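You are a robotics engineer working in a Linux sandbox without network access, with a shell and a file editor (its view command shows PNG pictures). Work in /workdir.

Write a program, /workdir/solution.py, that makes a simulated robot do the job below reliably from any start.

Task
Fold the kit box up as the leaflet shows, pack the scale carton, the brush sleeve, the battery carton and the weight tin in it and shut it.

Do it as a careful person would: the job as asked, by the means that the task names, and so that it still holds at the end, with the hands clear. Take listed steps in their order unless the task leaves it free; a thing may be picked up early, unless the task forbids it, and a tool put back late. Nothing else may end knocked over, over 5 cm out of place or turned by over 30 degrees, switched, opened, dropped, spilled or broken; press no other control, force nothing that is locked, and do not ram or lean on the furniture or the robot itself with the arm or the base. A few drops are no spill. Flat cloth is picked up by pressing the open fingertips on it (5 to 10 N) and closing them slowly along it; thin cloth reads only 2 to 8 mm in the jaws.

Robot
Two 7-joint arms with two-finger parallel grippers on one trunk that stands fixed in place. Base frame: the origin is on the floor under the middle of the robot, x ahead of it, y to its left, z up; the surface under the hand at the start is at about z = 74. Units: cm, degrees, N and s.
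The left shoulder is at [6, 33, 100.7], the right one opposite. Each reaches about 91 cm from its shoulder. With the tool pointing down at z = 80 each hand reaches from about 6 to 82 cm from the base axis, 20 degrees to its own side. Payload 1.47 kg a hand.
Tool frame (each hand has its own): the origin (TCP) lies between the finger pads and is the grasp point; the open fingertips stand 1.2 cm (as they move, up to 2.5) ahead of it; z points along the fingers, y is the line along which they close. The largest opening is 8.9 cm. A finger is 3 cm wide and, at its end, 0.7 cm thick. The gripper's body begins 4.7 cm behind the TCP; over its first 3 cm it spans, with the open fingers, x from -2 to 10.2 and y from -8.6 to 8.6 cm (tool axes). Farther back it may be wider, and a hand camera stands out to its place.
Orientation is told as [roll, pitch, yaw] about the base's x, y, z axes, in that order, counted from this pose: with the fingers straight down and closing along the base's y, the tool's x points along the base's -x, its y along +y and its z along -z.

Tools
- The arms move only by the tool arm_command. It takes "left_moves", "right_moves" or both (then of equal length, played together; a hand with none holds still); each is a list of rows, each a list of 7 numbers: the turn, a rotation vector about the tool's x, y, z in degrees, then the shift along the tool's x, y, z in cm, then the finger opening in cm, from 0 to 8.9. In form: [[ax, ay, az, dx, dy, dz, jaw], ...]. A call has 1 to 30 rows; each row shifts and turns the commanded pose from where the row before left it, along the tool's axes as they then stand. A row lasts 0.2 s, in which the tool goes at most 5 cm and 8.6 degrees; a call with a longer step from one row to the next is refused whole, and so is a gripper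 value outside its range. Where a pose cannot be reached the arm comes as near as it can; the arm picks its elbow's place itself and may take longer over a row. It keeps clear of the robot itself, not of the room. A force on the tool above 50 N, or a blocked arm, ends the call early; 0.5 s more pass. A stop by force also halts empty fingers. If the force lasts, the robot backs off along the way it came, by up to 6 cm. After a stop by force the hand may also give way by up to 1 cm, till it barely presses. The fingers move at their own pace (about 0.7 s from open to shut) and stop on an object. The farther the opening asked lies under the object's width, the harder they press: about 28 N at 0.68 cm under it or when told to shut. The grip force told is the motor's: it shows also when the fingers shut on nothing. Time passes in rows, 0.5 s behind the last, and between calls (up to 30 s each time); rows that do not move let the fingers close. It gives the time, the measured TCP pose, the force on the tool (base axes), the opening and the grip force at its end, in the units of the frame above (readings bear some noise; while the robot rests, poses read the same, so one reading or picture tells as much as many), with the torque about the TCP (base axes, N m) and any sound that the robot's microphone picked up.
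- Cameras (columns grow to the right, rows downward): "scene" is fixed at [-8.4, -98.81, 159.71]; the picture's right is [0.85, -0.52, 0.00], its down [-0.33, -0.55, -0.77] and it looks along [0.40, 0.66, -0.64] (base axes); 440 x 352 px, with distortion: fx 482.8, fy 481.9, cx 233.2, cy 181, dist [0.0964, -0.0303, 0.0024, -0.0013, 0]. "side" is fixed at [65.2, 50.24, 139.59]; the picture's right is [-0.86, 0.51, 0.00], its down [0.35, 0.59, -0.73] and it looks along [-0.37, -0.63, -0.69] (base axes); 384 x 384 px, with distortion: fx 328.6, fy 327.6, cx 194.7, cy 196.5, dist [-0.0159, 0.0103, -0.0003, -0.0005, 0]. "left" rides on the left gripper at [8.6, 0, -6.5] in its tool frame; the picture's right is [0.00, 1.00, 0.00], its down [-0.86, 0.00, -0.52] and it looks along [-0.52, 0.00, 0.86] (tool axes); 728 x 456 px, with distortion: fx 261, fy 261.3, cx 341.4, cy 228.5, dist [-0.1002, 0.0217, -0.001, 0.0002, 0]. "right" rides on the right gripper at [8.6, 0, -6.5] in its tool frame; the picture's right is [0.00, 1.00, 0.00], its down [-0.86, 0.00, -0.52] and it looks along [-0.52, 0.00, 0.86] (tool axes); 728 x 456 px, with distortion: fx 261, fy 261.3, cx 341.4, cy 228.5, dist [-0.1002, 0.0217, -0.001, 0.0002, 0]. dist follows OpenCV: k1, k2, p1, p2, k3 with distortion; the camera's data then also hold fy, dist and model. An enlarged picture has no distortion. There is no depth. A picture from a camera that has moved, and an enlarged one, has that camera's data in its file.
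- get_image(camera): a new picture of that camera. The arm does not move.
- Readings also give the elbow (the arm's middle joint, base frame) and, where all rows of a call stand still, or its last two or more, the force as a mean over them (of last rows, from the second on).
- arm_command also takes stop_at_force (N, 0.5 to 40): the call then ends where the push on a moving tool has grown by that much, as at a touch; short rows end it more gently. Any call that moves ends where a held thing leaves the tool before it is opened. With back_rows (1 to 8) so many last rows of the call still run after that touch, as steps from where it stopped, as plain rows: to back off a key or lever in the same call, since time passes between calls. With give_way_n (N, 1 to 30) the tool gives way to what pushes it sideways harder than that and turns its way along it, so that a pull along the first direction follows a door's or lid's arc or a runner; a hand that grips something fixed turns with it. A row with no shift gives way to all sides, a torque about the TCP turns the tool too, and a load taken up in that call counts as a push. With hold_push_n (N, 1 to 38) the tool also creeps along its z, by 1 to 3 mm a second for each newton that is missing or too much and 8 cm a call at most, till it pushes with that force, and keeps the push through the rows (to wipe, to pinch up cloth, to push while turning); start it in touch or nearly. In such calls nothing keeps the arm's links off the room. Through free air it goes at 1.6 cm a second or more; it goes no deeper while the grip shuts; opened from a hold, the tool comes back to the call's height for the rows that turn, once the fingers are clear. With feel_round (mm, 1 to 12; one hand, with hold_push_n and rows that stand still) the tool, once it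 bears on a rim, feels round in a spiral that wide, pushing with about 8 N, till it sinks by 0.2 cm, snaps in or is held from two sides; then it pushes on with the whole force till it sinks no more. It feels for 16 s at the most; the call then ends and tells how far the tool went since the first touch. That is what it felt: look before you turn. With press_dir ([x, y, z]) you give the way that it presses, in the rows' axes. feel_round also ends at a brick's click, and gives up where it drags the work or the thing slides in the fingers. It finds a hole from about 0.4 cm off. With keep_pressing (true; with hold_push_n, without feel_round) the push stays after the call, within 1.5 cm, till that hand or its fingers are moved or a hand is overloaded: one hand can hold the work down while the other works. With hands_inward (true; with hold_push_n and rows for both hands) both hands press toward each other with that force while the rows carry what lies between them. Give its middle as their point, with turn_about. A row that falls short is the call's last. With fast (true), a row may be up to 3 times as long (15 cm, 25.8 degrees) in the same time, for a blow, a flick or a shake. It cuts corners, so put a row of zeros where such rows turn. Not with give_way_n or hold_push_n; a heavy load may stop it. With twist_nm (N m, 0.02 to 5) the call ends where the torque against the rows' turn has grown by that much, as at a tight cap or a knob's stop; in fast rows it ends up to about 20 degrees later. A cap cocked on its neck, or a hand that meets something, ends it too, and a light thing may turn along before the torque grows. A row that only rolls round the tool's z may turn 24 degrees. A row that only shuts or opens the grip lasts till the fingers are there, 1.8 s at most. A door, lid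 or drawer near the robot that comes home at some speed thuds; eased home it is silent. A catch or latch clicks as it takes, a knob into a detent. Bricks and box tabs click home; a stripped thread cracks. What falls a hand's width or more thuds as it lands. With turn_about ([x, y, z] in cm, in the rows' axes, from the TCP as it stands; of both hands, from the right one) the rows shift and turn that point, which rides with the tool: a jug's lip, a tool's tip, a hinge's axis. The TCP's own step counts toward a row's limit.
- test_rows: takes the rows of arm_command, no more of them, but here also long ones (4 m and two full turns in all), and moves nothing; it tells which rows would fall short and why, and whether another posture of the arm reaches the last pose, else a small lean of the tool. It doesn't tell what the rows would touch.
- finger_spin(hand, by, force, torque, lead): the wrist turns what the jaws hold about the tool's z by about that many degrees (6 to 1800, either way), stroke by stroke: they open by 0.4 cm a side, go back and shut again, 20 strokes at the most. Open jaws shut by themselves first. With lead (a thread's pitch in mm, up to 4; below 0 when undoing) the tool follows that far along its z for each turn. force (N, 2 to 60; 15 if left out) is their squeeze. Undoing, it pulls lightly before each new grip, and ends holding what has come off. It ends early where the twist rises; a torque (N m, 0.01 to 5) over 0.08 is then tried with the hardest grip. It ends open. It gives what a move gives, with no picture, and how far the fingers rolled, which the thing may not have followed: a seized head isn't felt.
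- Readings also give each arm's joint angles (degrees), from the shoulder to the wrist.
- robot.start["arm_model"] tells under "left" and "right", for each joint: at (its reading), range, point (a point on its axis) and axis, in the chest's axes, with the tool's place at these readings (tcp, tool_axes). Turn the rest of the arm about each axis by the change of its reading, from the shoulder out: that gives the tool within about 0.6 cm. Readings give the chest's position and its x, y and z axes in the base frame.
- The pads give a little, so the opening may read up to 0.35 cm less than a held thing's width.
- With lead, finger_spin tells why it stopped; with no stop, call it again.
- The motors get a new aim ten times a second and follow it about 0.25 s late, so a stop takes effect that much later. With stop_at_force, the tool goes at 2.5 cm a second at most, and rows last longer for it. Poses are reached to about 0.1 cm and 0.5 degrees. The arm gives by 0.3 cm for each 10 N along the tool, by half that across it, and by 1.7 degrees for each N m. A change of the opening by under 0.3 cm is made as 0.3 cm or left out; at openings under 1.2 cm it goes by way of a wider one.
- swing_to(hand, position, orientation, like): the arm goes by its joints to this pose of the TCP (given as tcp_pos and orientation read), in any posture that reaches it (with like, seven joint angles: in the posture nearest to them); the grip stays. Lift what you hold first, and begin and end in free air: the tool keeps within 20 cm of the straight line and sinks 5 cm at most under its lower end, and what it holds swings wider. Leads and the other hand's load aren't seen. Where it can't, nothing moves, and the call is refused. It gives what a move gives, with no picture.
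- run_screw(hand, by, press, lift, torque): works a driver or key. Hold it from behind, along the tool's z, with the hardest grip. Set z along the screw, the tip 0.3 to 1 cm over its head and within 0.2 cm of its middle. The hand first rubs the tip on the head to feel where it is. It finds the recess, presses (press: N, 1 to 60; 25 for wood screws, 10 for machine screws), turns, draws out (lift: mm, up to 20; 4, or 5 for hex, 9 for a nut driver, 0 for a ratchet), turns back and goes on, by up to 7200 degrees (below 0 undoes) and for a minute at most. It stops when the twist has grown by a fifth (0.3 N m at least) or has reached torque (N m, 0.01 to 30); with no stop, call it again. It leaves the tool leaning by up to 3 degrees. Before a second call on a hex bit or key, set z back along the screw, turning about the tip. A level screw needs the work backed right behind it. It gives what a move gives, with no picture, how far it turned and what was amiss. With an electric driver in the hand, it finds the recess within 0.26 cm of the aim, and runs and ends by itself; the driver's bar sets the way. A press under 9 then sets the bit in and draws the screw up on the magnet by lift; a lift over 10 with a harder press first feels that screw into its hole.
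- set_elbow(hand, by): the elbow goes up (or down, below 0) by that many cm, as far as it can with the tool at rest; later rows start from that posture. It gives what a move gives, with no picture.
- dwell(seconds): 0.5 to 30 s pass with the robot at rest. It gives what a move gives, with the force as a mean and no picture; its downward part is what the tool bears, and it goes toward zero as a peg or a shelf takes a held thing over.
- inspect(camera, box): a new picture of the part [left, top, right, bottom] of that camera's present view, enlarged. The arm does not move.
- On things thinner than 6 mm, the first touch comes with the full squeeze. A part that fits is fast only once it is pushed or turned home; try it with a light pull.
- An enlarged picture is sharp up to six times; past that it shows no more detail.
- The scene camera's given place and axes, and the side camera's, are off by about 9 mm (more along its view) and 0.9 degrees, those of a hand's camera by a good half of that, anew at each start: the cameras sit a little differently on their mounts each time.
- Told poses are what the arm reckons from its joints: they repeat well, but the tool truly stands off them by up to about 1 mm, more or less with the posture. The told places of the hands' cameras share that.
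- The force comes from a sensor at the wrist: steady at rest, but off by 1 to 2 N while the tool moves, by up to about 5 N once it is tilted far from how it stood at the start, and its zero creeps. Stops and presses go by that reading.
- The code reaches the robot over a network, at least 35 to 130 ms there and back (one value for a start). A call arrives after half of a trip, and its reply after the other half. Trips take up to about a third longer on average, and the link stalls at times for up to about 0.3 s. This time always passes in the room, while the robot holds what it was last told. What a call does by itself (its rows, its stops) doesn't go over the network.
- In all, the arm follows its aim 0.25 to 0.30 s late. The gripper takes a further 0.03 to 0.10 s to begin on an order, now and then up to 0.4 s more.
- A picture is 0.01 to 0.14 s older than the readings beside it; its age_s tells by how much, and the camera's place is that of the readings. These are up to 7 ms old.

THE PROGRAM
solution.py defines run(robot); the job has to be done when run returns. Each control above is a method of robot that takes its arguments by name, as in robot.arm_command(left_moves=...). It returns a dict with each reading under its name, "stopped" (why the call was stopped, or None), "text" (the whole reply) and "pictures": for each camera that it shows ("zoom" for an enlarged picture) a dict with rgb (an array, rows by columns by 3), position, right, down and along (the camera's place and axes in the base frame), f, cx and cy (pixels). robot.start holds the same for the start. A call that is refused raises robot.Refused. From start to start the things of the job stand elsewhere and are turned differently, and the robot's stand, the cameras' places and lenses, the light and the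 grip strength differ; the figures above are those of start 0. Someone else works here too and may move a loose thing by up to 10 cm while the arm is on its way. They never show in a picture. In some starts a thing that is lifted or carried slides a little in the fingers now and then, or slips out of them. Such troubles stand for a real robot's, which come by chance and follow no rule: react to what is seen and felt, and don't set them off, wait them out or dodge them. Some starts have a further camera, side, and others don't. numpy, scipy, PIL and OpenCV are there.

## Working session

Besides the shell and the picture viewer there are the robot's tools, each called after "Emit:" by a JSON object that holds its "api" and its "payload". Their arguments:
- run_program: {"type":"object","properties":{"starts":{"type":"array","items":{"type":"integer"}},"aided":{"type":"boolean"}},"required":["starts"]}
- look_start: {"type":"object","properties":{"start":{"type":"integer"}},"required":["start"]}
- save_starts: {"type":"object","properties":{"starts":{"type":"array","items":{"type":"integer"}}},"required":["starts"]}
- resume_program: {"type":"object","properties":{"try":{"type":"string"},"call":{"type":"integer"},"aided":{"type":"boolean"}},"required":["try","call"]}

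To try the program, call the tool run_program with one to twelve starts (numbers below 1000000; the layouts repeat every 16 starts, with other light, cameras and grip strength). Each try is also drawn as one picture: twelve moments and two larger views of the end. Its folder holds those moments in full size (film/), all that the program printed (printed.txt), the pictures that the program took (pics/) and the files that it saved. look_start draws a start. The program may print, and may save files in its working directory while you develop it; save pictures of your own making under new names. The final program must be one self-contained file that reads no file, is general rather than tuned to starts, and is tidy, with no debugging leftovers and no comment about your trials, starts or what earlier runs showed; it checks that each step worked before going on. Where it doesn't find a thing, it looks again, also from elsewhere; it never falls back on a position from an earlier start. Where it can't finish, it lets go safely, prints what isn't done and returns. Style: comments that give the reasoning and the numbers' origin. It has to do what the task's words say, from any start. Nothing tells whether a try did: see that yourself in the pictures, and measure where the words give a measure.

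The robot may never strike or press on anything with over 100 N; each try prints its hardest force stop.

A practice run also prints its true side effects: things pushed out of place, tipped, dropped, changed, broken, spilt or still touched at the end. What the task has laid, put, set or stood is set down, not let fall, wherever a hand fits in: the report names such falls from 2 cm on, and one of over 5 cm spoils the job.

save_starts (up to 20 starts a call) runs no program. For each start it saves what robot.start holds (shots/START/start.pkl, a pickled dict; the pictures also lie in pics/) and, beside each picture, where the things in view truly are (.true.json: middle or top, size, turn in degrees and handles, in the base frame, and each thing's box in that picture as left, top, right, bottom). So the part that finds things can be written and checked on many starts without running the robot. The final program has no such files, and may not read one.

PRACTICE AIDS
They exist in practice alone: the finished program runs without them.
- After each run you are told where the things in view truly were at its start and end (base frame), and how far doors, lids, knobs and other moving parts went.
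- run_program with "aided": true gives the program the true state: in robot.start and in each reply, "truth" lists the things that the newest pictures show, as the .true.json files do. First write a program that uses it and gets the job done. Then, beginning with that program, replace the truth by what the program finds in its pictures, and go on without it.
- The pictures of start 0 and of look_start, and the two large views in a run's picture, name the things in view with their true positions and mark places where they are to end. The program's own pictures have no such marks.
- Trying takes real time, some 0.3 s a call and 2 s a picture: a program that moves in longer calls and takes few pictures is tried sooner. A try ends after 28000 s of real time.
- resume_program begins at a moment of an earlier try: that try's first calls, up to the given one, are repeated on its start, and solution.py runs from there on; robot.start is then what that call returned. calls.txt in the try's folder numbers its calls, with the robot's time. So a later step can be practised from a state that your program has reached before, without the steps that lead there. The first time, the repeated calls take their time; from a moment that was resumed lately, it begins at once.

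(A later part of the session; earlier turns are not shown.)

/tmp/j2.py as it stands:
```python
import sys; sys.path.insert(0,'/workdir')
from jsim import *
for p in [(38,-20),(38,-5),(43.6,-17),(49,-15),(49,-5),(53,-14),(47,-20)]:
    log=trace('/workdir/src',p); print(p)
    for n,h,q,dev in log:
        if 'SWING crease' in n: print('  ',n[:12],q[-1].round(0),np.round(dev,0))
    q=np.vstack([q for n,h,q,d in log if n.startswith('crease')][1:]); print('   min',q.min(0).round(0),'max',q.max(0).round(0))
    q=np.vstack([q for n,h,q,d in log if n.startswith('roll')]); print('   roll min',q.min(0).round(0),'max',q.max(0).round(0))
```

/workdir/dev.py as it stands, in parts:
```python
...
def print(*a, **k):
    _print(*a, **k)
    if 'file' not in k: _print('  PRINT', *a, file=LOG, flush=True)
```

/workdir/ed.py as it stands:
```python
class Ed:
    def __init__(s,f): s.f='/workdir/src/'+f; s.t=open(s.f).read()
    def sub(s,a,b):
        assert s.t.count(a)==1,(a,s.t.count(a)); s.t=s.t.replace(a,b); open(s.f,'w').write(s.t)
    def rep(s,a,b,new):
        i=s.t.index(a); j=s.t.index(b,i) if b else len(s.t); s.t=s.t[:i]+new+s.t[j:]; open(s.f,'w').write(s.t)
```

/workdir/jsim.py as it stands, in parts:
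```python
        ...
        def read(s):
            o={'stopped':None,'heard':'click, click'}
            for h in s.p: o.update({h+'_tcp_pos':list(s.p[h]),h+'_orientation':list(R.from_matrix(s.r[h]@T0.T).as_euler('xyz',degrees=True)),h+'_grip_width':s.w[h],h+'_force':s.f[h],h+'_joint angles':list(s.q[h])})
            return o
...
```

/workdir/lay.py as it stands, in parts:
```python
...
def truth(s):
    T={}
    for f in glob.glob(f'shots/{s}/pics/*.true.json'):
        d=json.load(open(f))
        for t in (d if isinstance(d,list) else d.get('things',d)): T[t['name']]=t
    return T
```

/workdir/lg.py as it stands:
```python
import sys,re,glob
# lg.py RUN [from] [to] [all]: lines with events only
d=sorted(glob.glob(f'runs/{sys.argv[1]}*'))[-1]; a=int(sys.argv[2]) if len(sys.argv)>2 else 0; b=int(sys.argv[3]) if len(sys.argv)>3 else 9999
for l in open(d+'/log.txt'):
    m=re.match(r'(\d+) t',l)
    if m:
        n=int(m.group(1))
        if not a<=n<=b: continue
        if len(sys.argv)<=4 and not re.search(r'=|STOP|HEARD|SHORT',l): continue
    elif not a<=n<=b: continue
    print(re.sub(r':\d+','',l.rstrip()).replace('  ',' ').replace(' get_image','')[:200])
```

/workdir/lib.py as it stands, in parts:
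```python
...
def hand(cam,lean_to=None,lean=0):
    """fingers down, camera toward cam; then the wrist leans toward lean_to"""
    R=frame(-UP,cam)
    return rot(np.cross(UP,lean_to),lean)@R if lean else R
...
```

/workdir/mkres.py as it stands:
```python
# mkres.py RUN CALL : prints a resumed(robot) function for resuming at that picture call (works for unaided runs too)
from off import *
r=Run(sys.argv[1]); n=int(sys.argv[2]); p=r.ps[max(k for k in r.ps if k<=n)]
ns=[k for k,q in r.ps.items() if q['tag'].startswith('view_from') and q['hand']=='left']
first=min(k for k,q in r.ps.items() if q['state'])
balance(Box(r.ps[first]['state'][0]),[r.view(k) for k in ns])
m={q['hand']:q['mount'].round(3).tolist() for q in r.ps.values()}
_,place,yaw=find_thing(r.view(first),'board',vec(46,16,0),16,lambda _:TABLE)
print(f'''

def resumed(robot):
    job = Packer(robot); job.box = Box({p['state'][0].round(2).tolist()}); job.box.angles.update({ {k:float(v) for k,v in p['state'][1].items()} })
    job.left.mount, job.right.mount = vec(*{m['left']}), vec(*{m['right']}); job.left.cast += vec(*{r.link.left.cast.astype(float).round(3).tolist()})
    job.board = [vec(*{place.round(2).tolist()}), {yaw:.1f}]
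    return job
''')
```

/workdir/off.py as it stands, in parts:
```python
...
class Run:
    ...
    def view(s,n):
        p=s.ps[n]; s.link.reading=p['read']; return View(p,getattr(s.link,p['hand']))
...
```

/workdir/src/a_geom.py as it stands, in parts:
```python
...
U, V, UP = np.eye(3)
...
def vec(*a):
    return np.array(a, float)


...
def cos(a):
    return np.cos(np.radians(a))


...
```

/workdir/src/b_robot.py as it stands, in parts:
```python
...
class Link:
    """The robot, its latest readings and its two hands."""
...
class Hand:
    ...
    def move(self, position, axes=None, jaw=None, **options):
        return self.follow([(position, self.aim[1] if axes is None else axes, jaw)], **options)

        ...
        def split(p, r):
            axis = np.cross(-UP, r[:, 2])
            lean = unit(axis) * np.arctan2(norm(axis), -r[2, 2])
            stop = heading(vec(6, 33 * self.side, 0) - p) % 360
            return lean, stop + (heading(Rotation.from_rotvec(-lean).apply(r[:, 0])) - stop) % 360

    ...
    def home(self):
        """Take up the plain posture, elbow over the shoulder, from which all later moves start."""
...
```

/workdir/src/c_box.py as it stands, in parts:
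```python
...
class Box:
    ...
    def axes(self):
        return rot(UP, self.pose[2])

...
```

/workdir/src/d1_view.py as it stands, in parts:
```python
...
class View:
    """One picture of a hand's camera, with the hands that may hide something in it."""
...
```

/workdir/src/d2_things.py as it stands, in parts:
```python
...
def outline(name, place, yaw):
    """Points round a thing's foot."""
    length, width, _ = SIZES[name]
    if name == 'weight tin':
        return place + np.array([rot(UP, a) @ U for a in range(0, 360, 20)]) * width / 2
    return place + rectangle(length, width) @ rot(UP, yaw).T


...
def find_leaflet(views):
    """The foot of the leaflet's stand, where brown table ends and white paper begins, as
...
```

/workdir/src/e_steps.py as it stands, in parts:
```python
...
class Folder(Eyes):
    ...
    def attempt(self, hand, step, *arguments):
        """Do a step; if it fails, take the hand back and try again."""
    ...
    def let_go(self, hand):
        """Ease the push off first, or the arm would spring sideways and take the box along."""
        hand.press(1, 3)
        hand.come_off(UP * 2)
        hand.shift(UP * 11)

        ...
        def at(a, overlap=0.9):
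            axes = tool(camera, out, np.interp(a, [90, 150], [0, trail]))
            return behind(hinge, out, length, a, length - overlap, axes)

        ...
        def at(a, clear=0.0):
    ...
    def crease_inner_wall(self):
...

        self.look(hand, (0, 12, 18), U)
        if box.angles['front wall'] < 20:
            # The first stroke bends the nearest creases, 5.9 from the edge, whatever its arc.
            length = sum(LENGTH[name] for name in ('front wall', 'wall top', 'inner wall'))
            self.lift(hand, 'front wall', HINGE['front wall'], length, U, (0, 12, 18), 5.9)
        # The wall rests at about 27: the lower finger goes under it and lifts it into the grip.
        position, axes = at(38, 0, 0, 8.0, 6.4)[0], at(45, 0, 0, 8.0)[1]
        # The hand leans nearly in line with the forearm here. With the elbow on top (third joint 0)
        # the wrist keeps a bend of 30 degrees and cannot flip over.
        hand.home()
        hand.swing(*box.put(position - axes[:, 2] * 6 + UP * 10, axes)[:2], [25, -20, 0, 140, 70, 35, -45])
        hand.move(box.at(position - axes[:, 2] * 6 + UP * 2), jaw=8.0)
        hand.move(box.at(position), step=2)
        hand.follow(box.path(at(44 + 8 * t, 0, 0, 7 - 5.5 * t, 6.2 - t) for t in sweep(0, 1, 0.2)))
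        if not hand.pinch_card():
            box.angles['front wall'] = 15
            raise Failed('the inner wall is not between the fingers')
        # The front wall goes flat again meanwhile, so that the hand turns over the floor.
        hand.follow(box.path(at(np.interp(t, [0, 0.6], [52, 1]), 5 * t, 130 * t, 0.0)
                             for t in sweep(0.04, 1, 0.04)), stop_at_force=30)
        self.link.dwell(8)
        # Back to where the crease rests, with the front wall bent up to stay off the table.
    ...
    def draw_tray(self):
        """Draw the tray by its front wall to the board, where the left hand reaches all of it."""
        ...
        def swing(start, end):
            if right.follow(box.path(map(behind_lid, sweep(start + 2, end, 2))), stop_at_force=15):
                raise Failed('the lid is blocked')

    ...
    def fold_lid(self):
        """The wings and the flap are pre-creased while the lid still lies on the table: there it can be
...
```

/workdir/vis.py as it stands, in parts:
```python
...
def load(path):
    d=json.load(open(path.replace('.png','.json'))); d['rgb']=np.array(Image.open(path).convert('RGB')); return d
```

```bash
cd /workdir && python3 - <<'E'
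from ed import Ed
s=Ed('e_steps.py')
s.rep("        # The hand leans nearly in line","        hand.move(box.at(position), step=2)\n        hand.follow(box.path(at(44",'''        # Leaning so, the hand comes nearly in line with the forearm, where the wrist can flip over.
        # With the shoulder turned toward the box from the outset, the wrist stays bent.
        ready = position - axes[:, 2] * 6 + UP * 2
        hand.home()
        hand.swing(box.at(ready + UP * 8), box.axes @ axes, [55, -15, -30, 145, 60, 35, -15])
        hand.move(box.at(ready), jaw=8.0)
''')
E
python3 mkres.py 068_start203 245 > exp/j2.py; cat >> exp/j2.py <<'E'
_follow = Hand.follow
def follow(self, path, **o):
    path = list(path)
    if sys._getframe(1).f_code.co_name == 'crease_inner_wall' and len(path) == 25:
        for k in (0, 2, 4, 6): _follow(self, path[k:k + 2], **o)
        path = path[8:]
    return _follow(self, path, **o)
Hand.follow = follow
def run(robot):
    job = resumed(robot); left, right = job.left, job.right; right.jaw = 0.0; right.pinning = 35
    job.attempt(left, job.crease_inner_wall)
    job.attempt(left, job.roll_front_wall)
    job.let_go(right)
    job.attempt(right, job.press_tabs_home)
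    job.draw_tray()
    job.attempt(left, job.flatten_wall_top)
    job.fold_lid()
E
./mk2.sh exp/j2.py; python3 lg.py 068_start204 395 450 all | cut -c1-150
```

```text
395 t788 view
 see 395 0.20 at 44.5,3.5,2.3
396 t790 push_over R(-2.0 -33.7 9.7) F(-0 0 0) w0.0
397 t790 push_over R(-2.0 -33.7 9.6) F(-0 0 -0) w0.0
398 t792 push_over R(-2.0 -33.7 2.6) F(-0 1 0) w0.0
399 t796 push_over R(-2.0 -28.7 5.3) F(-1 -2 -2) w0.0
400 t798 push_over R(-1.9 -26.8 5.3) F(1 -2 0) w0.0
401 t810 push_over dwell L(-0.1 -16.1 2.4) F(-1 1 36) w0.0
402 t812 push_over R(-2.0 -28.6 4.5) F(-1 -1 -1) w0.0
403 t813 push_over R(-1.9 -30.5 4.5) F(-0 1 -0) w0.0
404 t814 push_over R(-1.9 -30.5 10.5) F(-0 1 -0) w0.0
405 t815 look R(-3.0 -28.0 18.0) F(-0 1 -0) w0.0
406 t816 look R(-2.9 -28.0 18.0) F(-0 0 -0) w0.0
407 t816 view
 see 407 0.22 at 44.5,3.4,2.1
 angle flap 69 (4.9) true None
408 t818 fold_lid R(-6.0 -34.0 21.9) F(-0 0 -0) w0.0
409 t819 fold_lid R(-6.0 -34.0 22.0) F(-0 0 -0) w0.0
410 t820 let_go L(-0.4 -15.6 2.5) F(1 -3 6) w0.0
411 t821 let_go L(-0.6 -15.3 4.0) F(1 -0 1) w0.0
412 t822 let_go L(-0.6 -15.4 15.1) F(-0 0 0) w0.0
413 t824 look L(-0.1 4.5 22.0) F(-0 -0 0) w0.0
414 t825 look L(0.1 4.5 22.0) F(-0 -0 0) w0.0
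415 t825 view
 see 415 0.25 at 44.0,4.0,2.1
416 t829 hold L(3.0 8.5 17.0) F(-0 -0 0) w0.0
417 t830 hold L(3.1 8.5 17.0) F(0 -1 0) w0.0
418 t834 hold L(3.0 8.5 8.7) F(0 -0 0) w0.0
419 t837 hold L(3.2 8.4 7.9) F(-8 1 20) w0.0
420 t838 hold L(3.1 8.4 7.9) F(-2 -0 21) w0.0
421 t840 look R(0.0 -21.9 22.0) F(-0 0 -0) w0.0
422 t840 look R(0.1 -22.0 22.0) F(-0 1 -0) w0.0
423 t840 view
 see 423 0.27 at 44.1,3.8,2.3
424 t843 raise_back_wall R(-1.9 -30.2 11.2) F(-0 1 0) w6.0
425 t844 raise_back_wall R(-2.0 -30.1 11.1) F(-0 1 -0) w6.0
426 t845 raise_back_wall R(-2.0 -28.6 5.3) F(0 1 0) w6.0
427 t846 raise_back_wall R(-2.0 -28.3 4.5) F(-0 1 0) w1.44
428 t847 raise_back_wall R(-2.0 -28.2 4.5) F(0 4 1) w0.32
429 t851 raise_back_wall R(-2.0 -16.7 19.7) F(-3 -1 1) w0.32
430 t855 raise_back_wall dwell L(3.2 8.6 7.9) F(-1 0 19) w0.0
431 t857 raise_back_wall R(-1.9 -24.6 13.2) F(0 1 -1) w0.32
432 t858 raise_back_wall R(-2.0 -24.6 13.2) F(-0 0 -0) w4.0
433 t859 raise_back_wall R(-2.0 -23.8 18.2) F(-0 1 0) w4.0
434 t860 push_lid R(-3.5 -29.7 12.9) F(-1 0 0) w0.0
435 t861 push_lid R(-3.4 -29.8 12.9) F(-0 1 -0) w0.0
436 t862 push_lid R(-3.5 -29.8 3.8) F(-0 -0 0) w0.0
437 t865 push_lid R(-3.4 -24.5 12.3) F(-0 0 0) w0.0 STOP row 12 (left hand): the force on the tool passed its limit at 50 N (the reading
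 PRINT Trying again: stopped in row 12 (left hand): the force on the tool passed its limit at 50 N (the readings are from after the stop); the command
438 t866 attempt R(-3.4 -24.5 15.3) F(-0 0 -0) w0.0
439 t867 attempt R(-3.4 -24.5 22.0) F(-0 1 -0) w0.0
440 t871 attempt L(3.3 8.6 8.1) F(-7 2 22) w0.0
441 t872 look R(-0.0 -22.0 22.0) F(-0 1 -0) w0.0
442 t872 look R(-0.0 -22.0 22.0) F(-0 0 0) w0.0
443 t872 view
 see 443 0.18 at 44.3,4.6,1.4
444 t875 raise_back_wall R(-2.0 -30.1 11.1) F(-0 1 0) w6.0
445 t876 raise_back_wall R(-2.1 -30.2 11.2) F(-0 1 0) w6.0
446 t877 raise_back_wall R(-2.0 -28.7 5.4) F(-0 1 0) w6.0
447 t878 raise_back_wall R(-2.0 -28.4 4.5) F(-0 2 0) w1.48
448 t879 raise_back_wall R(-2.0 -28.0 4.5) F(1 8 0) w0.32
449 t883 raise_back_wall R(-2.0 -16.7 19.7) F(-3 -2 0) w0.32
450 t887 raise_back_wall dwell L(3.3 7.9 8.0) F(-2 1 20) w0.0
```

Emit:
{"api": "resume_program", "payload": {"try": "068_start203", "call": 245, "aided": true}}

```text
start 203: the program ran to its end; ended at 973 s after 256 calls; force stops 0; side effects: none; picture: runs/070_start203/film.png
truly, at the start (base frame, cm): kit box middle [39.6, -18.1, 74.1], turned -161.0 degrees; scale carton middle [56.2, 13.8, 75.9], turned -88.0 degrees; kit box inside top [39.6, -18.2, 74.3], turned -161.0 degrees; brush sleeve middle [48.2, 13.5, 75.7], turned -88.0 degrees; battery carton middle [42.2, 14.2, 75.7], turned -88.0 degrees; weight tin middle [35.8, 11.9, 75.8], turned -88.0 degrees; goods board middle [46.2, 13.4, 74.4], turned -88.0 degrees; kit box left back ear middle [54.6, -23.7, 74.1], turned to 0.0 degrees (shut 90.0, open 0.0); kit box back wall middle [43.0, -27.8, 74.1], turned to -0.0 degrees (shut 90.0, open 0.0); kit box left side middle [51.2, -14.0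, 74.1], turned to 0.0 degrees (shut 90.0, open 0.0); kit box left lid wing middle [56.9, -33.7, 74.1], turned to 0.0 degrees (shut 90.0, open 0.0); kit box lid middle [46.2, -37.1, 74.1], turned to 0.0 degrees (shut 90.0, open 0.0); kit box left front ear middle [47.8, -4.3, 74.1], turned to -0.0 degrees (shut 90.0, open 0.0); leaflet middle [75.1, -18.7, 87.3], turned -98.0 degrees; kit box front wall middle [36.1, -8.3, 74.1], turned to -0.0 degrees (shut 90.0, open 0.0); kit box right back ear middle [31.4, -31.8, 74.1], turned to 0.0 degrees (shut 90.0, open 0.0)
truly, at the end (base frame, cm): kit box middle [43.4, -6.2, 74.1], turned -177.0 degrees; scale carton middle [56.2, 13.8, 75.9], turned -88.0 degrees; kit box inside top [43.4, -6.3, 74.3], turned -177.0 degrees; brush sleeve middle [48.2, 13.5, 75.7], turned -88.0 degrees; battery carton middle [42.2, 14.2, 75.7], turned -88.0 degrees; weight tin middle [35.8, 11.9, 75.8], turned -88.0 degrees; kit box wall top middle [43.0, 1.2, 79.4], turned to 90.9 degrees (shut 90.0, open 0.0); kit box lid flap middle [44.6, -28.2, 88.6], turned to 70.9 degrees (shut 90.0, open 0.0); kit box front wall middle [43.0, 1.5, 76.8], turned to 89.5 degrees (shut 90.0, open 0.0); kit box inner wall middle [43.1, 0.8, 76.8], turned to 88.3 degrees (shut 90.0, open 0.0); kit box left front ear middle [49.8, 1.5, 76.8], turned to 89.6 degrees (shut 90.0, open 0.0); kit box right front ear middle [36.3, 0.8, 76.8], turned to 89.6 degrees (shut 90.0, open 0.0); kit box left side middle [53.1, -5.7, 76.8], turned to 89.4 degrees (shut 90.0, open 0.0); kit box right lid wing middle [35.1, -23.0, 83.6], turned to 90.3 degrees (shut 90.0, open 0.0); goods board middle [46.2, 13.4, 74.4], turned -88.0 degrees; kit box right side middle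 [33.8, -6.7, 76.8], turned to 89.5 degrees (shut 90.0, open 0.0)
truly, parts that move: kit box left back ear turns from 90 (shut) to 0 (open) degrees: 0 at the start, -13.3 to 143.3 on the way, 85.1 at the end; kit box back wall turns from 90 (shut) to 0 (open) degrees: -0 at the start, -1.2 to 0.1 on the way, -0 at the end; kit box left side turns from 90 (shut) to 0 (open) degrees: 0 at the start, 0 to 141 on the way, 89.4 at the end; kit box left lid wing turns from 90 (shut) to 0 (open) degrees: 0 at the start, 0 to 148.9 on the way, 88.9 at the end; kit box lid turns from 90 (shut) to 0 (open) degrees: 0 at the start, -2.2 to 16.9 on the way, 4.9 at the end; kit box left front ear turns from 90 (shut) to 0 (open) degrees: -0 at the start, -13.3 to 138.6 on the way, 89.6 at the end; kit box front wall turns from 90 (shut) to 0 (open) degrees: -0 at the start, -0 to 90.5 on the way, 89.5 at the end; kit box right back ear turns from 90 (shut) to 0 (open) degrees: 0 at the start, -23.1 to 146.1 on the way, 85.7 at the end
```

```bash
cd /workdir; python3 rep.py 070; python3 lg.py 070 1 110 all | grep -v "stroke\|view" | cut -c1-165 | awk 'NR<75'; python3 lg.py 070 225 260 | cut -c1-170
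```

```text
== runs/070_start203
  see min [0.13, 0.19, 0.2, 0.21] Fmax (40, 84, 'hold')
   nw89/90 fw88/89 f72/71 bw34/-0
   
1 t476 look L(0.0 12.0 17.9) F(-1 0 -0) w0.0 J[-97 -18 138 107 14 60 39] nside=84 nfe=83 nbe=86 fside=82 ffe=82 fbe=85 box=43.7,-16.9,3 scale=56.2,13.8,75.9,-88,0 br
2 t476 look L(-0.1 12.0 18.0) F(-1 0 -0) w0.0 J[-96 -18 138 108 14 59 40]
3 t478 look L(-3.0 12.2 32.0) F(-0 -0 -1) w8.88 J[-92 -8 137 95 5 80 48]
4 t481 look swing_to
5 t485 look L(0.1 12.0 18.1) F(-0 -0 -0) w8.88 J[20 16 29 107 -9 59 55]
6 t486 look L(-0.1 12.0 18.0) F(-0 -0 -0) w8.88 J[20 16 29 108 -9 59 56]
 see 7 0.22 err -0.1,-0.1,0.4
17 t506 look L(0.0 12.0 18.0) F(-1 -0 -1) w4.04 J[21 15 27 107 -8 59 55]
18 t506 look L(-0.0 12.0 18.0) F(-0 -0 -1) w4.04 J[22 15 27 108 -8 59 55]
 see 19 0.21 err -0.1,-0.0,0.2
29 t533 look L(-0.0 12.0 18.0) F(-0 -0 -1) w4.04 J[23 16 25 107 -8 59 55]
30 t534 look L(0.0 12.0 18.0) F(-0 -1 -1) w4.04 J[23 16 25 107 -8 59 54]
 see 31 0.20 err -0.1,-0.0,0.3
32 t537 crease_inner_wall L(-2.7 12.2 31.9) F(-0 -0 -0) w8.88 J[23 7 27 94 -3 80 54]
33 t540 crease_inner_wall swing_to
34 t542 crease_inner_wall swing_to
35 t544 crease_inner_wall L(-1.8 21.6 14.0) F(0 -1 0) w8.0 J[60 -7 -27 148 88 26 -39]
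36 t545 crease_inner_wall L(-1.0 17.4 7.7) F(1 -1 0) w8.0 J[61 11 -24 140 108 31 -54]
37 t547 crease_inner_wall L(-1.1 14.5 9.0) F(-0 1 -0) w1.56 J[65 11 -21 136 94 22 -37] fw=43 wt=10 iw=4
38 t548 crease_inner_wall L(-1.0 14.7 8.9) F(-1 2 -0) w0.32 J[65 12 -21 136 94 21 -36] fw=50 wt=4 iw=-2
39 t549 crease_inner_wall L(-1.0 14.8 8.7) F(1 0 0) w0.28 J[66 12 -21 136 86 19 -28] fw=45 wt=8 iw=3
40 t550 crease_inner_wall L(-1.1 15.0 8.4) F(0 1 2) w0.28 J[68 12 -22 136 77 17 -19] fw=39 wt=13 iw=7
41 t551 crease_inner_wall L(-1.0 15.0 8.1) F(2 -1 2) w0.32 J[70 13 -23 136 66 16 -9] fw=32 wt=19 iw=12
42 t552 crease_inner_wall L(-1.0 15.0 7.7) F(-0 1 4) w0.32 J[73 14 -26 135 56 16 1] fw=25 wt=24 iw=18
43 t556 crease_inner_wall L(-1.0 9.9 4.0) F(1 -1 2) w0.32 J[83 67 -42 63 6 94 49] fw=1 wt=21 iw=114
44 t565 crease_inner_wall dwell L(-1.0 9.9 4.0) F(1 -1 1) w0.32 J[83 67 -42 63 6 94 49] R(0.0 -6.0 2.3) F(-1 -0 35) w0.0 J[7 18 -11 139 64 53 -61] wt=19 iw=116
45 t568 crease_inner_wall L(-1.0 7.6 8.9) F(-1 1 -1) w0.32 J[82 64 -42 58 7 98 48] fw=54 wt=11 iw=67 box=43.8,-17.1,3
46 t572 crease_inner_wall dwell R(0.0 -6.0 2.3) F(-1 -0 35) w0.0 J[7 18 -11 139 64 53 -61] iw=66
47 t573 crease_inner_wall L(-1.0 10.6 8.4) F(1 0 -1) w0.28 J[92 43 -47 96 12 66 46] fw=35 iw=67
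48 t574 crease_inner_wall L(-1.1 10.6 8.5) F(-0 -1 -1) w4.0 J[92 43 -47 96 12 66 46] fw=27 wt=10
49 t575 crease_inner_wall L(-1.8 8.4 13.9) F(-1 -1 -1) w4.0 J[92 41 -48 89 10 75 48]
50 t577 look L(-0.1 11.9 17.9) F(-1 -0 -0) w4.0 J[91 21 -50 107 18 61 36]
51 t578 look L(0.1 12.1 18.0) F(-0 -1 -0) w4.0 J[90 21 -50 106 19 61 36]
 see 52 0.19 err -0.1,-0.0,0.1
53 t581 roll_front_wall L(4.6 16.2 15.6) F(1 -1 0) w8.84 J[59 19 -39 119 72 66 -26]
54 t582 roll_front_wall L(4.5 16.1 15.6) F(0 -1 -0) w8.84 J[59 19 -39 119 72 65 -26]
55 t584 roll_front_wall L(3.2 9.4 5.7) F(0 0 -0) w8.84 J[60 35 -32 114 88 62 -33] fw=28
56 t588 roll_front_wall L(3.4 5.7 7.2) F(0 4 0) w8.88 J[64 36 -33 108 82 57 -21] fw=85 nside=82 nfe=89 fside=80 ffe=88
57 t593 roll_front_wall L(3.5 6.6 6.4) F(-0 -1 5) w4.0 J[72 41 -40 99 60 59 4] fw=88 wt=12 iw=102 fside=82 ffe=89 box=44,-17.4,2
58 t596 roll_front_wall L(3.5 6.3 6.2) F(1 -9 9) w2.81 J[75 50 -45 85 46 71 21] fw=89 wt=24 iw=114 nside=84 nfe=90 fside=84 ffe=90
59 t598 roll_front_wall L(3.5 6.5 6.0) F(1 -9 11) w2.2 J[75 51 -45 83 44 73 22] fw=90 wt=29 iw=119 nside=86 fside=86 box=44,-17.3,2
60 t604 roll_front_wall dwell L(3.5 7.0 5.5) F(0 -3 5) w1.16 J[75 51 -45 84 44 72 22] R(-0.0 -6.2 2.4) F(0 -3 34) w0.0 J[7 18 -11 139 64 52 -61] wt=52 iw=122 nside=8
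61 t605 let_go R(-0.7 -5.8 2.4) F(1 -1 3) w0.0 J[7 17 -11 140 64 52 -60] wt=54 iw=121
62 t605 let_go R(-0.9 -5.8 4.2) F(-0 1 0) w0.0 J[8 13 -11 141 61 53 -57] wt=55 box=44,-17.2,2
63 t607 let_go R(-0.9 -5.8 15.3) F(-0 1 1) w0.0 J[7 -5 -13 141 47 62 -39] wt=56 box=44,-17.2,3
64 t612 press_tabs_home R(-8.9 -6.0 18.0) F(-1 1 -3) w0.0 J[10 -60 25 181 16 25 102] wt=58 iw=120 box=44.1,-17.2,3
65 t613 press_tabs_home R(-8.9 -6.0 18.0) F(-1 0 -3) w0.0 J[10 -60 24 181 16 25 102]
66 t616 press_tabs_home R(-6.2 7.3 8.7) F(-1 0 -2) w0.0 J[-29 -27 78 167 -8 -5 148]
67 t617 press_tabs_home R(-6.3 7.2 8.0) F(-3 -1 7) w0.0 J[-34 -28 83 167 -8 -7 149] wt=60 iw=119
68 t619 press_tabs_home R(-6.2 7.3 7.8) F(-6 -3 19) w0.0 J[-35 -28 84 167 -8 -8 149] wt=78 iw=102 bw=-1 nside=89 fside=89 box=44.1,-17.2,3/1
69 t620 press_tabs_home R(-6.2 7.4 7.8) F(-7 -4 21) w0.0 J[-35 -28 85 166 -8 -8 149] wt=81 iw=100 HEARD click, click
70 t621 press_tabs_home R(-6.3 7.2 8.9) F(-1 1 -2) w0.0 J[-28 -28 78 167 -7 -5 147] bw=0 box=44.1,-17.1,3
71 t622 press_tabs_home R(-10.3 7.3 13.0) F(-1 0 -2) w0.0 J[5 -36 52 171 0 11 144]
72 t625 press_tabs_home R(-8.1 -30.0 22.1) F(1 -0 -0) w0.0 J[-2 -26 -21 141 -10 64 71] box=44.2,-17.1,3
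73 t626 press_tabs_home R(-8.0 -30.0 22.0) F(0 -0 -0) w0.0 J[-2 -26 -21 141 -10 63 71]
74 t627 draw_tray L(3.6 7.4 5.1) F(-0 -1 -0) w0.96 J[75 51 -45 84 44 72 22]
75 t631 draw_tray L(4.1 17.9 5.1) F(-0 -1 -1) w0.96 J[77 41 -50 104 42 65 12] box=44.1,-6.6,3
76 t632 draw_tray L(3.5 7.4 5.1) F(-0 -1 -1) w3.96 J[77 41 -50 104 42 65 12] wt=79
77 t633 draw_tray L(3.5 7.3 14.1) F(-1 -0 -1) w3.96 J[81 33 -56 101 35 74 16]
78 t634 look L(0.1 3.1 22.0) F(-0 -0 0) w4.0 J[102 23 -66 104 23 68 31]
79 t635 look L(-0.1 2.9 22.1) F(-0 -0 -1) w4.0 J[102 23 -66 104 23 69 32]
 see 80 0.22 err -0.1,-0.1,0.3
81 t640 hold L(-0.1 6.7 17.2) F(-1 -1 -0) w0.0 J[110 41 -81 109 38 72 108]
82 t641 hold L(0.0 6.8 17.2) F(-0 -0 -0) w0.0 J[110 41 -81 109 38 72 108]
83 t645 hold L(0.0 6.8 8.9) F(-0 -0 -0) w0.0 J[104 45 -72 114 45 62 105]
84 t648 hold L(0.2 6.5 7.9) F(-12 4 38) w0.0 J[103 46 -70 113 46 61 105] wt=91 iw=89 box=44.3,-6.7,3
85 t649 hold L(0.1 6.5 7.9) F(-2 -1 37) w0.0 J[104 46 -70 115 46 59 105] wt=92 iw=88 nside=90 fside=90
86 t653 flatten_wall_top dwell L(0.1 6.5 7.9) F(-2 -1 37) w0.0 J[104 46 -70 114 46 59 105] wt=93
87 t655 let_go L(-0.5 6.9 8.0) F(-1 0 6) w0.0 J[105 45 -70 115 45 60 105] wt=92 box=43.6,-6.4,3
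88 t655 let_go L(-0.6 7.0 9.7) F(-1 -0 -1) w0.0 J[106 43 -72 115 43 62 106]
89 t657 let_go L(-0.5 7.0 20.7) F(-0 -0 -0) w0.0 J[112 37 -85 108 34 74 110]
90 t661 look L(0.0 -8.5 22.1) F(-1 -0 -1) w0.0 J[85 40 -51 76 30 79 38]
91 t661 look L(0.0 -8.5 21.9) F(-1 -0 -1) w0.0 J[85 39 -51 77 30 78 38]
 see 92 0.22 err -0.1,-0.2,0.2
226 t914 hold L(3.2 8.3 7.8) F(-6 1 20) w0.0 J[85 24 -54 127 61 41 80] box=43.6,-6.4,3
 see 230 0.24 err -0.1,-0.1,0.0
235 t925 raise_back_wall R(-2.1 -28.3 4.5) F(1 0 -0) w0.28 J[12 5 -21 146 29 36 -36] flap=75
236 t929 raise_back_wall R(-2.0 -16.7 19.8) F(-0 -1 -2) w0.28 J[23 -4 8 129 -29 75 41] lid=14 flap=67 fside=89 box=43.6,-6.5,3/1
237 t932 raise_back_wall dwell L(3.1 8.5 7.8) F(-1 1 20) w0.0 J[85 24 -54 127 61 40 80] R(-2.0 -16.7 19.8) F(-0 -0 -2) w0.28 J[23 -4 8 129 -29 75 41] lid=13
238 t935 raise_back_wall R(-2.0 -24.6 13.2) F(0 0 -1) w0.28 J[15 -11 -9 145 -13 47 13] lid=2 flap=71 box=43.6,-6.5,3
239 t936 raise_back_wall R(-2.0 -24.6 13.2) F(-0 -0 -1) w4.0 J[15 -11 -9 145 -13 47 13] lid=0
243 t940 push_lid R(-3.5 -29.9 3.9) F(-1 -1 -0) w0.0 J[16 2 -21 152 1 26 -10] lid=-2 flap=84
244 t947 push_lid R(-3.5 -8.0 19.2) F(-0 -1 0) w0.0 J[29 -16 -6 141 12 52 13] lid=10 flap=71 box=43.6,-6.1,3
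245 t948 push_lid R(-3.5 -5.2 18.6) F(-0 -2 -0) w0.0 J[31 -14 -5 141 17 48 12] lid=17
247 t962 raise_back_wall R(-3.5 -24.2 12.0) F(-1 -1 0) w0.0 J[19 -13 -16 150 -5 43 4] lid=5 flap=93
248 t963 raise_back_wall R(-3.5 -24.3 18.1) F(-0 -0 -0) w0.0 J[19 -20 -14 144 -6 55 5] flap=71
249 t965 look R(3.0 -18.0 28.0) F(-1 -0 -1) w0.0 J[22 -10 -10 119 -2 71 10] fbe=85
 see 251 0.13 err -0.2,-0.0,-0.4
 angle back wall 34 (8.9) true -0.0
252 t969 fold_lid R(-4.1 -32.0 26.0) F(-0 -0 -0) w0.0 J[16 -26 -21 135 -9 70 -3] box=43.6,-6.2,3
254 t971 let_go L(2.8 8.3 7.9) F(0 -0 3) w0.0 J[86 23 -54 128 60 40 82] box=43.4,-6.2,3
```

```bash
cd /workdir; cat > /tmp/j4.py <<'E'
import sys,json; sys.path.insert(0,'/workdir')
from jsim import *
exec(''.join(open(f).read() for f in sorted(glob.glob('/workdir/src/*.py'))))
G=[]
for k in range(16):
    T={}
    for f in glob.glob(f'/workdir/shots/{k}/pics/*.true.json'):
        t=json.load(open(f)); t=t if isinstance(t,list) else t.get('things',t)
        T.update({x['name']:x for x in t})
    L,B=T['leaflet'],T['goods board']; slope=-np.tan(np.radians(L['yaw']+90)); foot=L['centre'][0]-9.65/cos(L['yaw']+90)-slope*L['centre'][1]
    pts=outline('board',vec(*B['centre']),B['yaw']+90); away=np.abs(pts[:,0]-(foot-21)); y=pts[away<away.min()+8,1].min()-21.65
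    f2=foot+slope*(y-5); x=np.clip(49,f2-23,f2-21); G.append((round(x,1),round(y,1)))
    print(k,'foot',round(foot,1),round(slope,2),'goal',*G[-1],'board',B['centre'][:2])
pickle.dump(G,open('/workdir/goals.pkl','wb'))
E
python3 /tmp/j4.py
```

```text
0 foot 61.8 -0.03 goal 41.5 -14.2 board [42.7, 16.4]Traceback (most recent call last):
  File "/tmp/j4.py", line 10, in <module>
    L,B=T['leaflet'],T['goods board']; slope=-np.tan(np.radians(L['yaw']+90)); foot=L['centre'][0]-9.65/cos(L['yaw']+90)-slope*L['centre'][1]
        ~^^^^^^^^^^^
KeyError: 'leaflet'
```

```bash
cd /workdir && sed -i "s#for f in glob.glob(f'/workdir/shots/{k}/pics/\*.true.json'):#for f in [f for d in range(k,120,16) for f in glob.glob(f'/workdir/shots/{d}/pics/*.true.json')]:#; s#    L,B=T\['leaflet'\]#    if 'leaflet' not in T or 'goods board' not in T: print(k,'missing',T.get('goods board',{}).get('centre')); continue\n    L,B=T['leaflet']#" /tmp/j4.py && python3 /tmp/j4.py; grep -h survey runs/06*/log.txt | grep leaflet | cut -c1-90
```

```text
0 foot 61.8 -0.03 goal 41.5 -14.2 board [42.7, 16.4]
1 missing [47.7, 12.6, 74.4]
2 missing [53.4, 16.1, 74.4]
3 foot 73.5 0.02 goal 50.1 -14.4 board [53.8, 16.4]
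4 foot 65.1 -0.02 goal 44.4 -12.0 board [50.2, 18.4]
5 foot 67.9 0.11 goal 44.3 -20.1 board [46.3, 11.7]
6 foot 59.4 -0.05 goal 39.0 -7.9 board [38.4, 22.5]
7 missing [44.6, 13.2, 74.4]
8 foot 61.2 0.07 goal 39.0 -13.2 board [40.5, 17.2]
9 missing [49.4, 15.9, 74.4]
10 foot 63.4 0.02 goal 42.0 -15.2 board [44.7, 17.0]
11 missing [46.2, 13.4, 74.4]
12 missing [47.7, 24.3, 74.4]
13 missing [50.3, 18.8, 74.4]
14 missing [50.2, 7.4, 74.4]
15 missing [45.5, 19.8, 74.4]
  survey 45.6,-14.5,-29.2 leaflet [np.float64(73.75), np.float64(0.0)] mounts 0.1,-0.2,-0.
  survey 46.5,-15.7,1.0 leaflet [np.float64(67.5), np.float64(0.06)] mounts -0.5,0.1,-0.2,
  survey 48.1,-22.7,-3.5 leaflet [np.float64(65.0), np.float64(0.0)] mounts -0.0,-0.0,0.8,
  survey 47.2,-19.7,3.2 leaflet [np.float64(69.0), np.float64(0.06)] mounts -0.3,-0.3,0.3,
  survey 46.3,-10.5,-4.1 leaflet [np.float64(66.0), np.float64(0.020000000000000018)] moun
  survey 39.7,-18.9,-7.1 leaflet [np.float64(68.5), np.float64(0.12)] mounts 0.4,-0.3,0.4,
  survey 39.7,-18.9,-7.0 leaflet [np.float64(68.5), np.float64(0.12)] mounts 0.4,-0.3,0.3,
  survey 43.1,-18.7,-26.3 leaflet [np.float64(63.5), np.float64(0.040000000000000036)] mou
  survey 46.4,-15.6,1.1 leaflet [np.float64(67.25), np.float64(0.06)] mounts -0.3,0.0,0.1,
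  survey 43.6,-17.1,5.3 leaflet [np.float64(61.5), np.float64(0.08000000000000002)] mounts
  survey 49.1,-16.9,-31.5 leaflet [np.float64(71.5), np.float64(0.040000000000000036)] mou
  survey 39.4,-18.2,19.4 leaflet [np.float64(67.75), np.float64(0.14)] mounts 0.1,0.5,-0.6
  survey 46.5,-11.3,10.3 leaflet [np.float64(63.75), np.float64(-0.07999999999999999)] mou
```

```bash
cd /workdir && python3 - <<'E'
t=open('/tmp/j4.py').read()
t=t.replace("    if 'leaflet' not in T or","""    for d in glob.glob('/workdir/runs/0[56]*_start*'):
        if int(d.split('start')[1])%16==k:
            for f in sorted(glob.glob(d+'/p*.pkl'))[:9]:
                for n,x in pickle.load(open(f,'rb')).get('truth',{}).items(): T.setdefault(n,x)
    if 'leaflet' not in T or""")
open('/tmp/j4.py','w').write(t)
E
python3 /tmp/j4.py; cat lay.py | head -20
```

```text
0 foot 61.8 -0.03 goal 41.5 -14.2 board [42.7, 16.4]
1 foot 64.8 -0.0 goal 43.8 -17.7 board [47.7, 12.6]
2 foot 68.3 0.03 goal 46.6 -14.1 board [53.4, 16.1]
3 foot 73.5 0.02 goal 50.1 -14.4 board [53.8, 16.4]
4 foot 65.1 -0.02 goal 44.4 -12.0 board [50.2, 18.4]
5 foot 67.9 0.11 goal 44.3 -20.1 board [46.3, 11.7]
6 foot 59.4 -0.05 goal 39.0 -7.9 board [38.4, 22.5]
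7 foot 67.1 0.05 goal 44.9 -17.0 board [44.6, 13.2]
8 foot 61.2 0.07 goal 39.0 -13.2 board [40.5, 17.2]
9 missing [49.4, 15.9, 74.4]
10 foot 63.4 0.02 goal 42.0 -15.2 board [44.7, 17.0]
11 missing [46.2, 13.4, 74.4]
12 missing [47.7, 24.3, 74.4]
13 missing [50.3, 18.8, 74.4]
14 missing [50.2, 7.4, 74.4]
15 missing [45.5, 19.8, 74.4]
import json,glob,numpy as np
def truth(s):
    T={}
    for f in glob.glob(f'shots/{s}/pics/*.true.json'):
        d=json.load(open(f))
        for t in (d if isinstance(d,list) else d.get('things',d)): T[t['name']]=t
    return T
```

```bash
cd /workdir && cat > /tmp/j5.py <<'E'
import sys; sys.path.insert(0,'/workdir')
from off import *
from lay import truth
for k in (5,9,11,12,13,14,15):
    s=pickle.load(open(f'shots/{k}/start.pkl','rb')); L=Link(types.SimpleNamespace(start=s))
    c,foot,slope=find_leaflet([View(s['pictures'][h.name],h) for h in (L.left,L.right)]); B=truth(k)['goods board']
    for d in glob.glob('runs/058_start*'):
        if int(d.split('start')[1])%16==k:
            r=Run(d[5:]); c,foot,slope=find_leaflet([r.view(n) for n in list(r.ps)[:6]])
    pts=outline('board',vec(*B['centre']),B['yaw']+90); away=np.abs(pts[:,0]-(foot-21)); y=pts[away<away.min()+8,1].min()-21.65
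    f2=foot+slope*(y-5); print(k,round(c,2),foot,round(slope,2),'goal',np.clip(49,f2-23,f2-21).round(1),y.round(1),'board yaw',B['yaw'],truth(k)['kit box']['centre'])
E
python3 /tmp/j5.py
```

```text
5 0.22 68.0 0.1 goal 44.5 -20.1 board yaw -100.0 [39.7, -18.9, 74.1]Traceback (most recent call last):
  File "/tmp/j5.py", line 9, in <module>
    r=Run(d[5:]); c,foot,slope=find_leaflet([r.view(n) for n in list(r.ps)[:6]])
  File "/workdir/off.py", line 14, in __init__
    s.link=Link(types.SimpleNamespace(start=next(iter(s.ps.values()))['read']))
                                            ~~~~^^^^^^^^^^^^^^^^^^^^^
StopIteration
```

```bash
cd /workdir && sed -i '/058_start/,+2d' /tmp/j5.py && python3 /tmp/j5.py
```

```text
5 0.22 68.0 0.1 goal 44.5 -20.1 board yaw -100.0 [39.7, -18.9, 74.1]
9 0.16 71.25 0.04 goal 49.0 -15.5 board yaw -81.0 [49.1, -16.9, 74.1]
11 0.21 68.5 0.12 goal 44.9 -17.0 board yaw -88.0 [39.6, -18.1, 74.1]Traceback (most recent call last):
  File "/tmp/j5.py", line 6, in <module>
    c,foot,slope=find_leaflet([View(s['pictures'][h.name],h) for h in (L.left,L.right)]); B=truth(k)['goods board']
                                                                                            ~~~~~~~~^^^^^^^^^^^^^^^
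KeyError: 'goods board'
```

```bash
cd /workdir && sed -i "s/(5,9,11,12,13,14,15)/(13,14,15)/; s/B=truth(k)\['goods board'\]/B={**truth(k),**truth(k+96)}['goods board']/" /tmp/j5.py && python3 /tmp/j5.py
```

```text
13 0.26 68.25 0.02 goal 46.9 -12.3 board yaw -85.0 [46.0, -13.6, 74.1]
14 0.19 68.0 0.0 goal 47.0 -24.0 board yaw 77.0 [38.4, -25.4, 74.1]
15 0.21 65.0 0.14 goal 41.8 -10.5 board yaw -89.0 [43.2, -17.9, 74.1]
```

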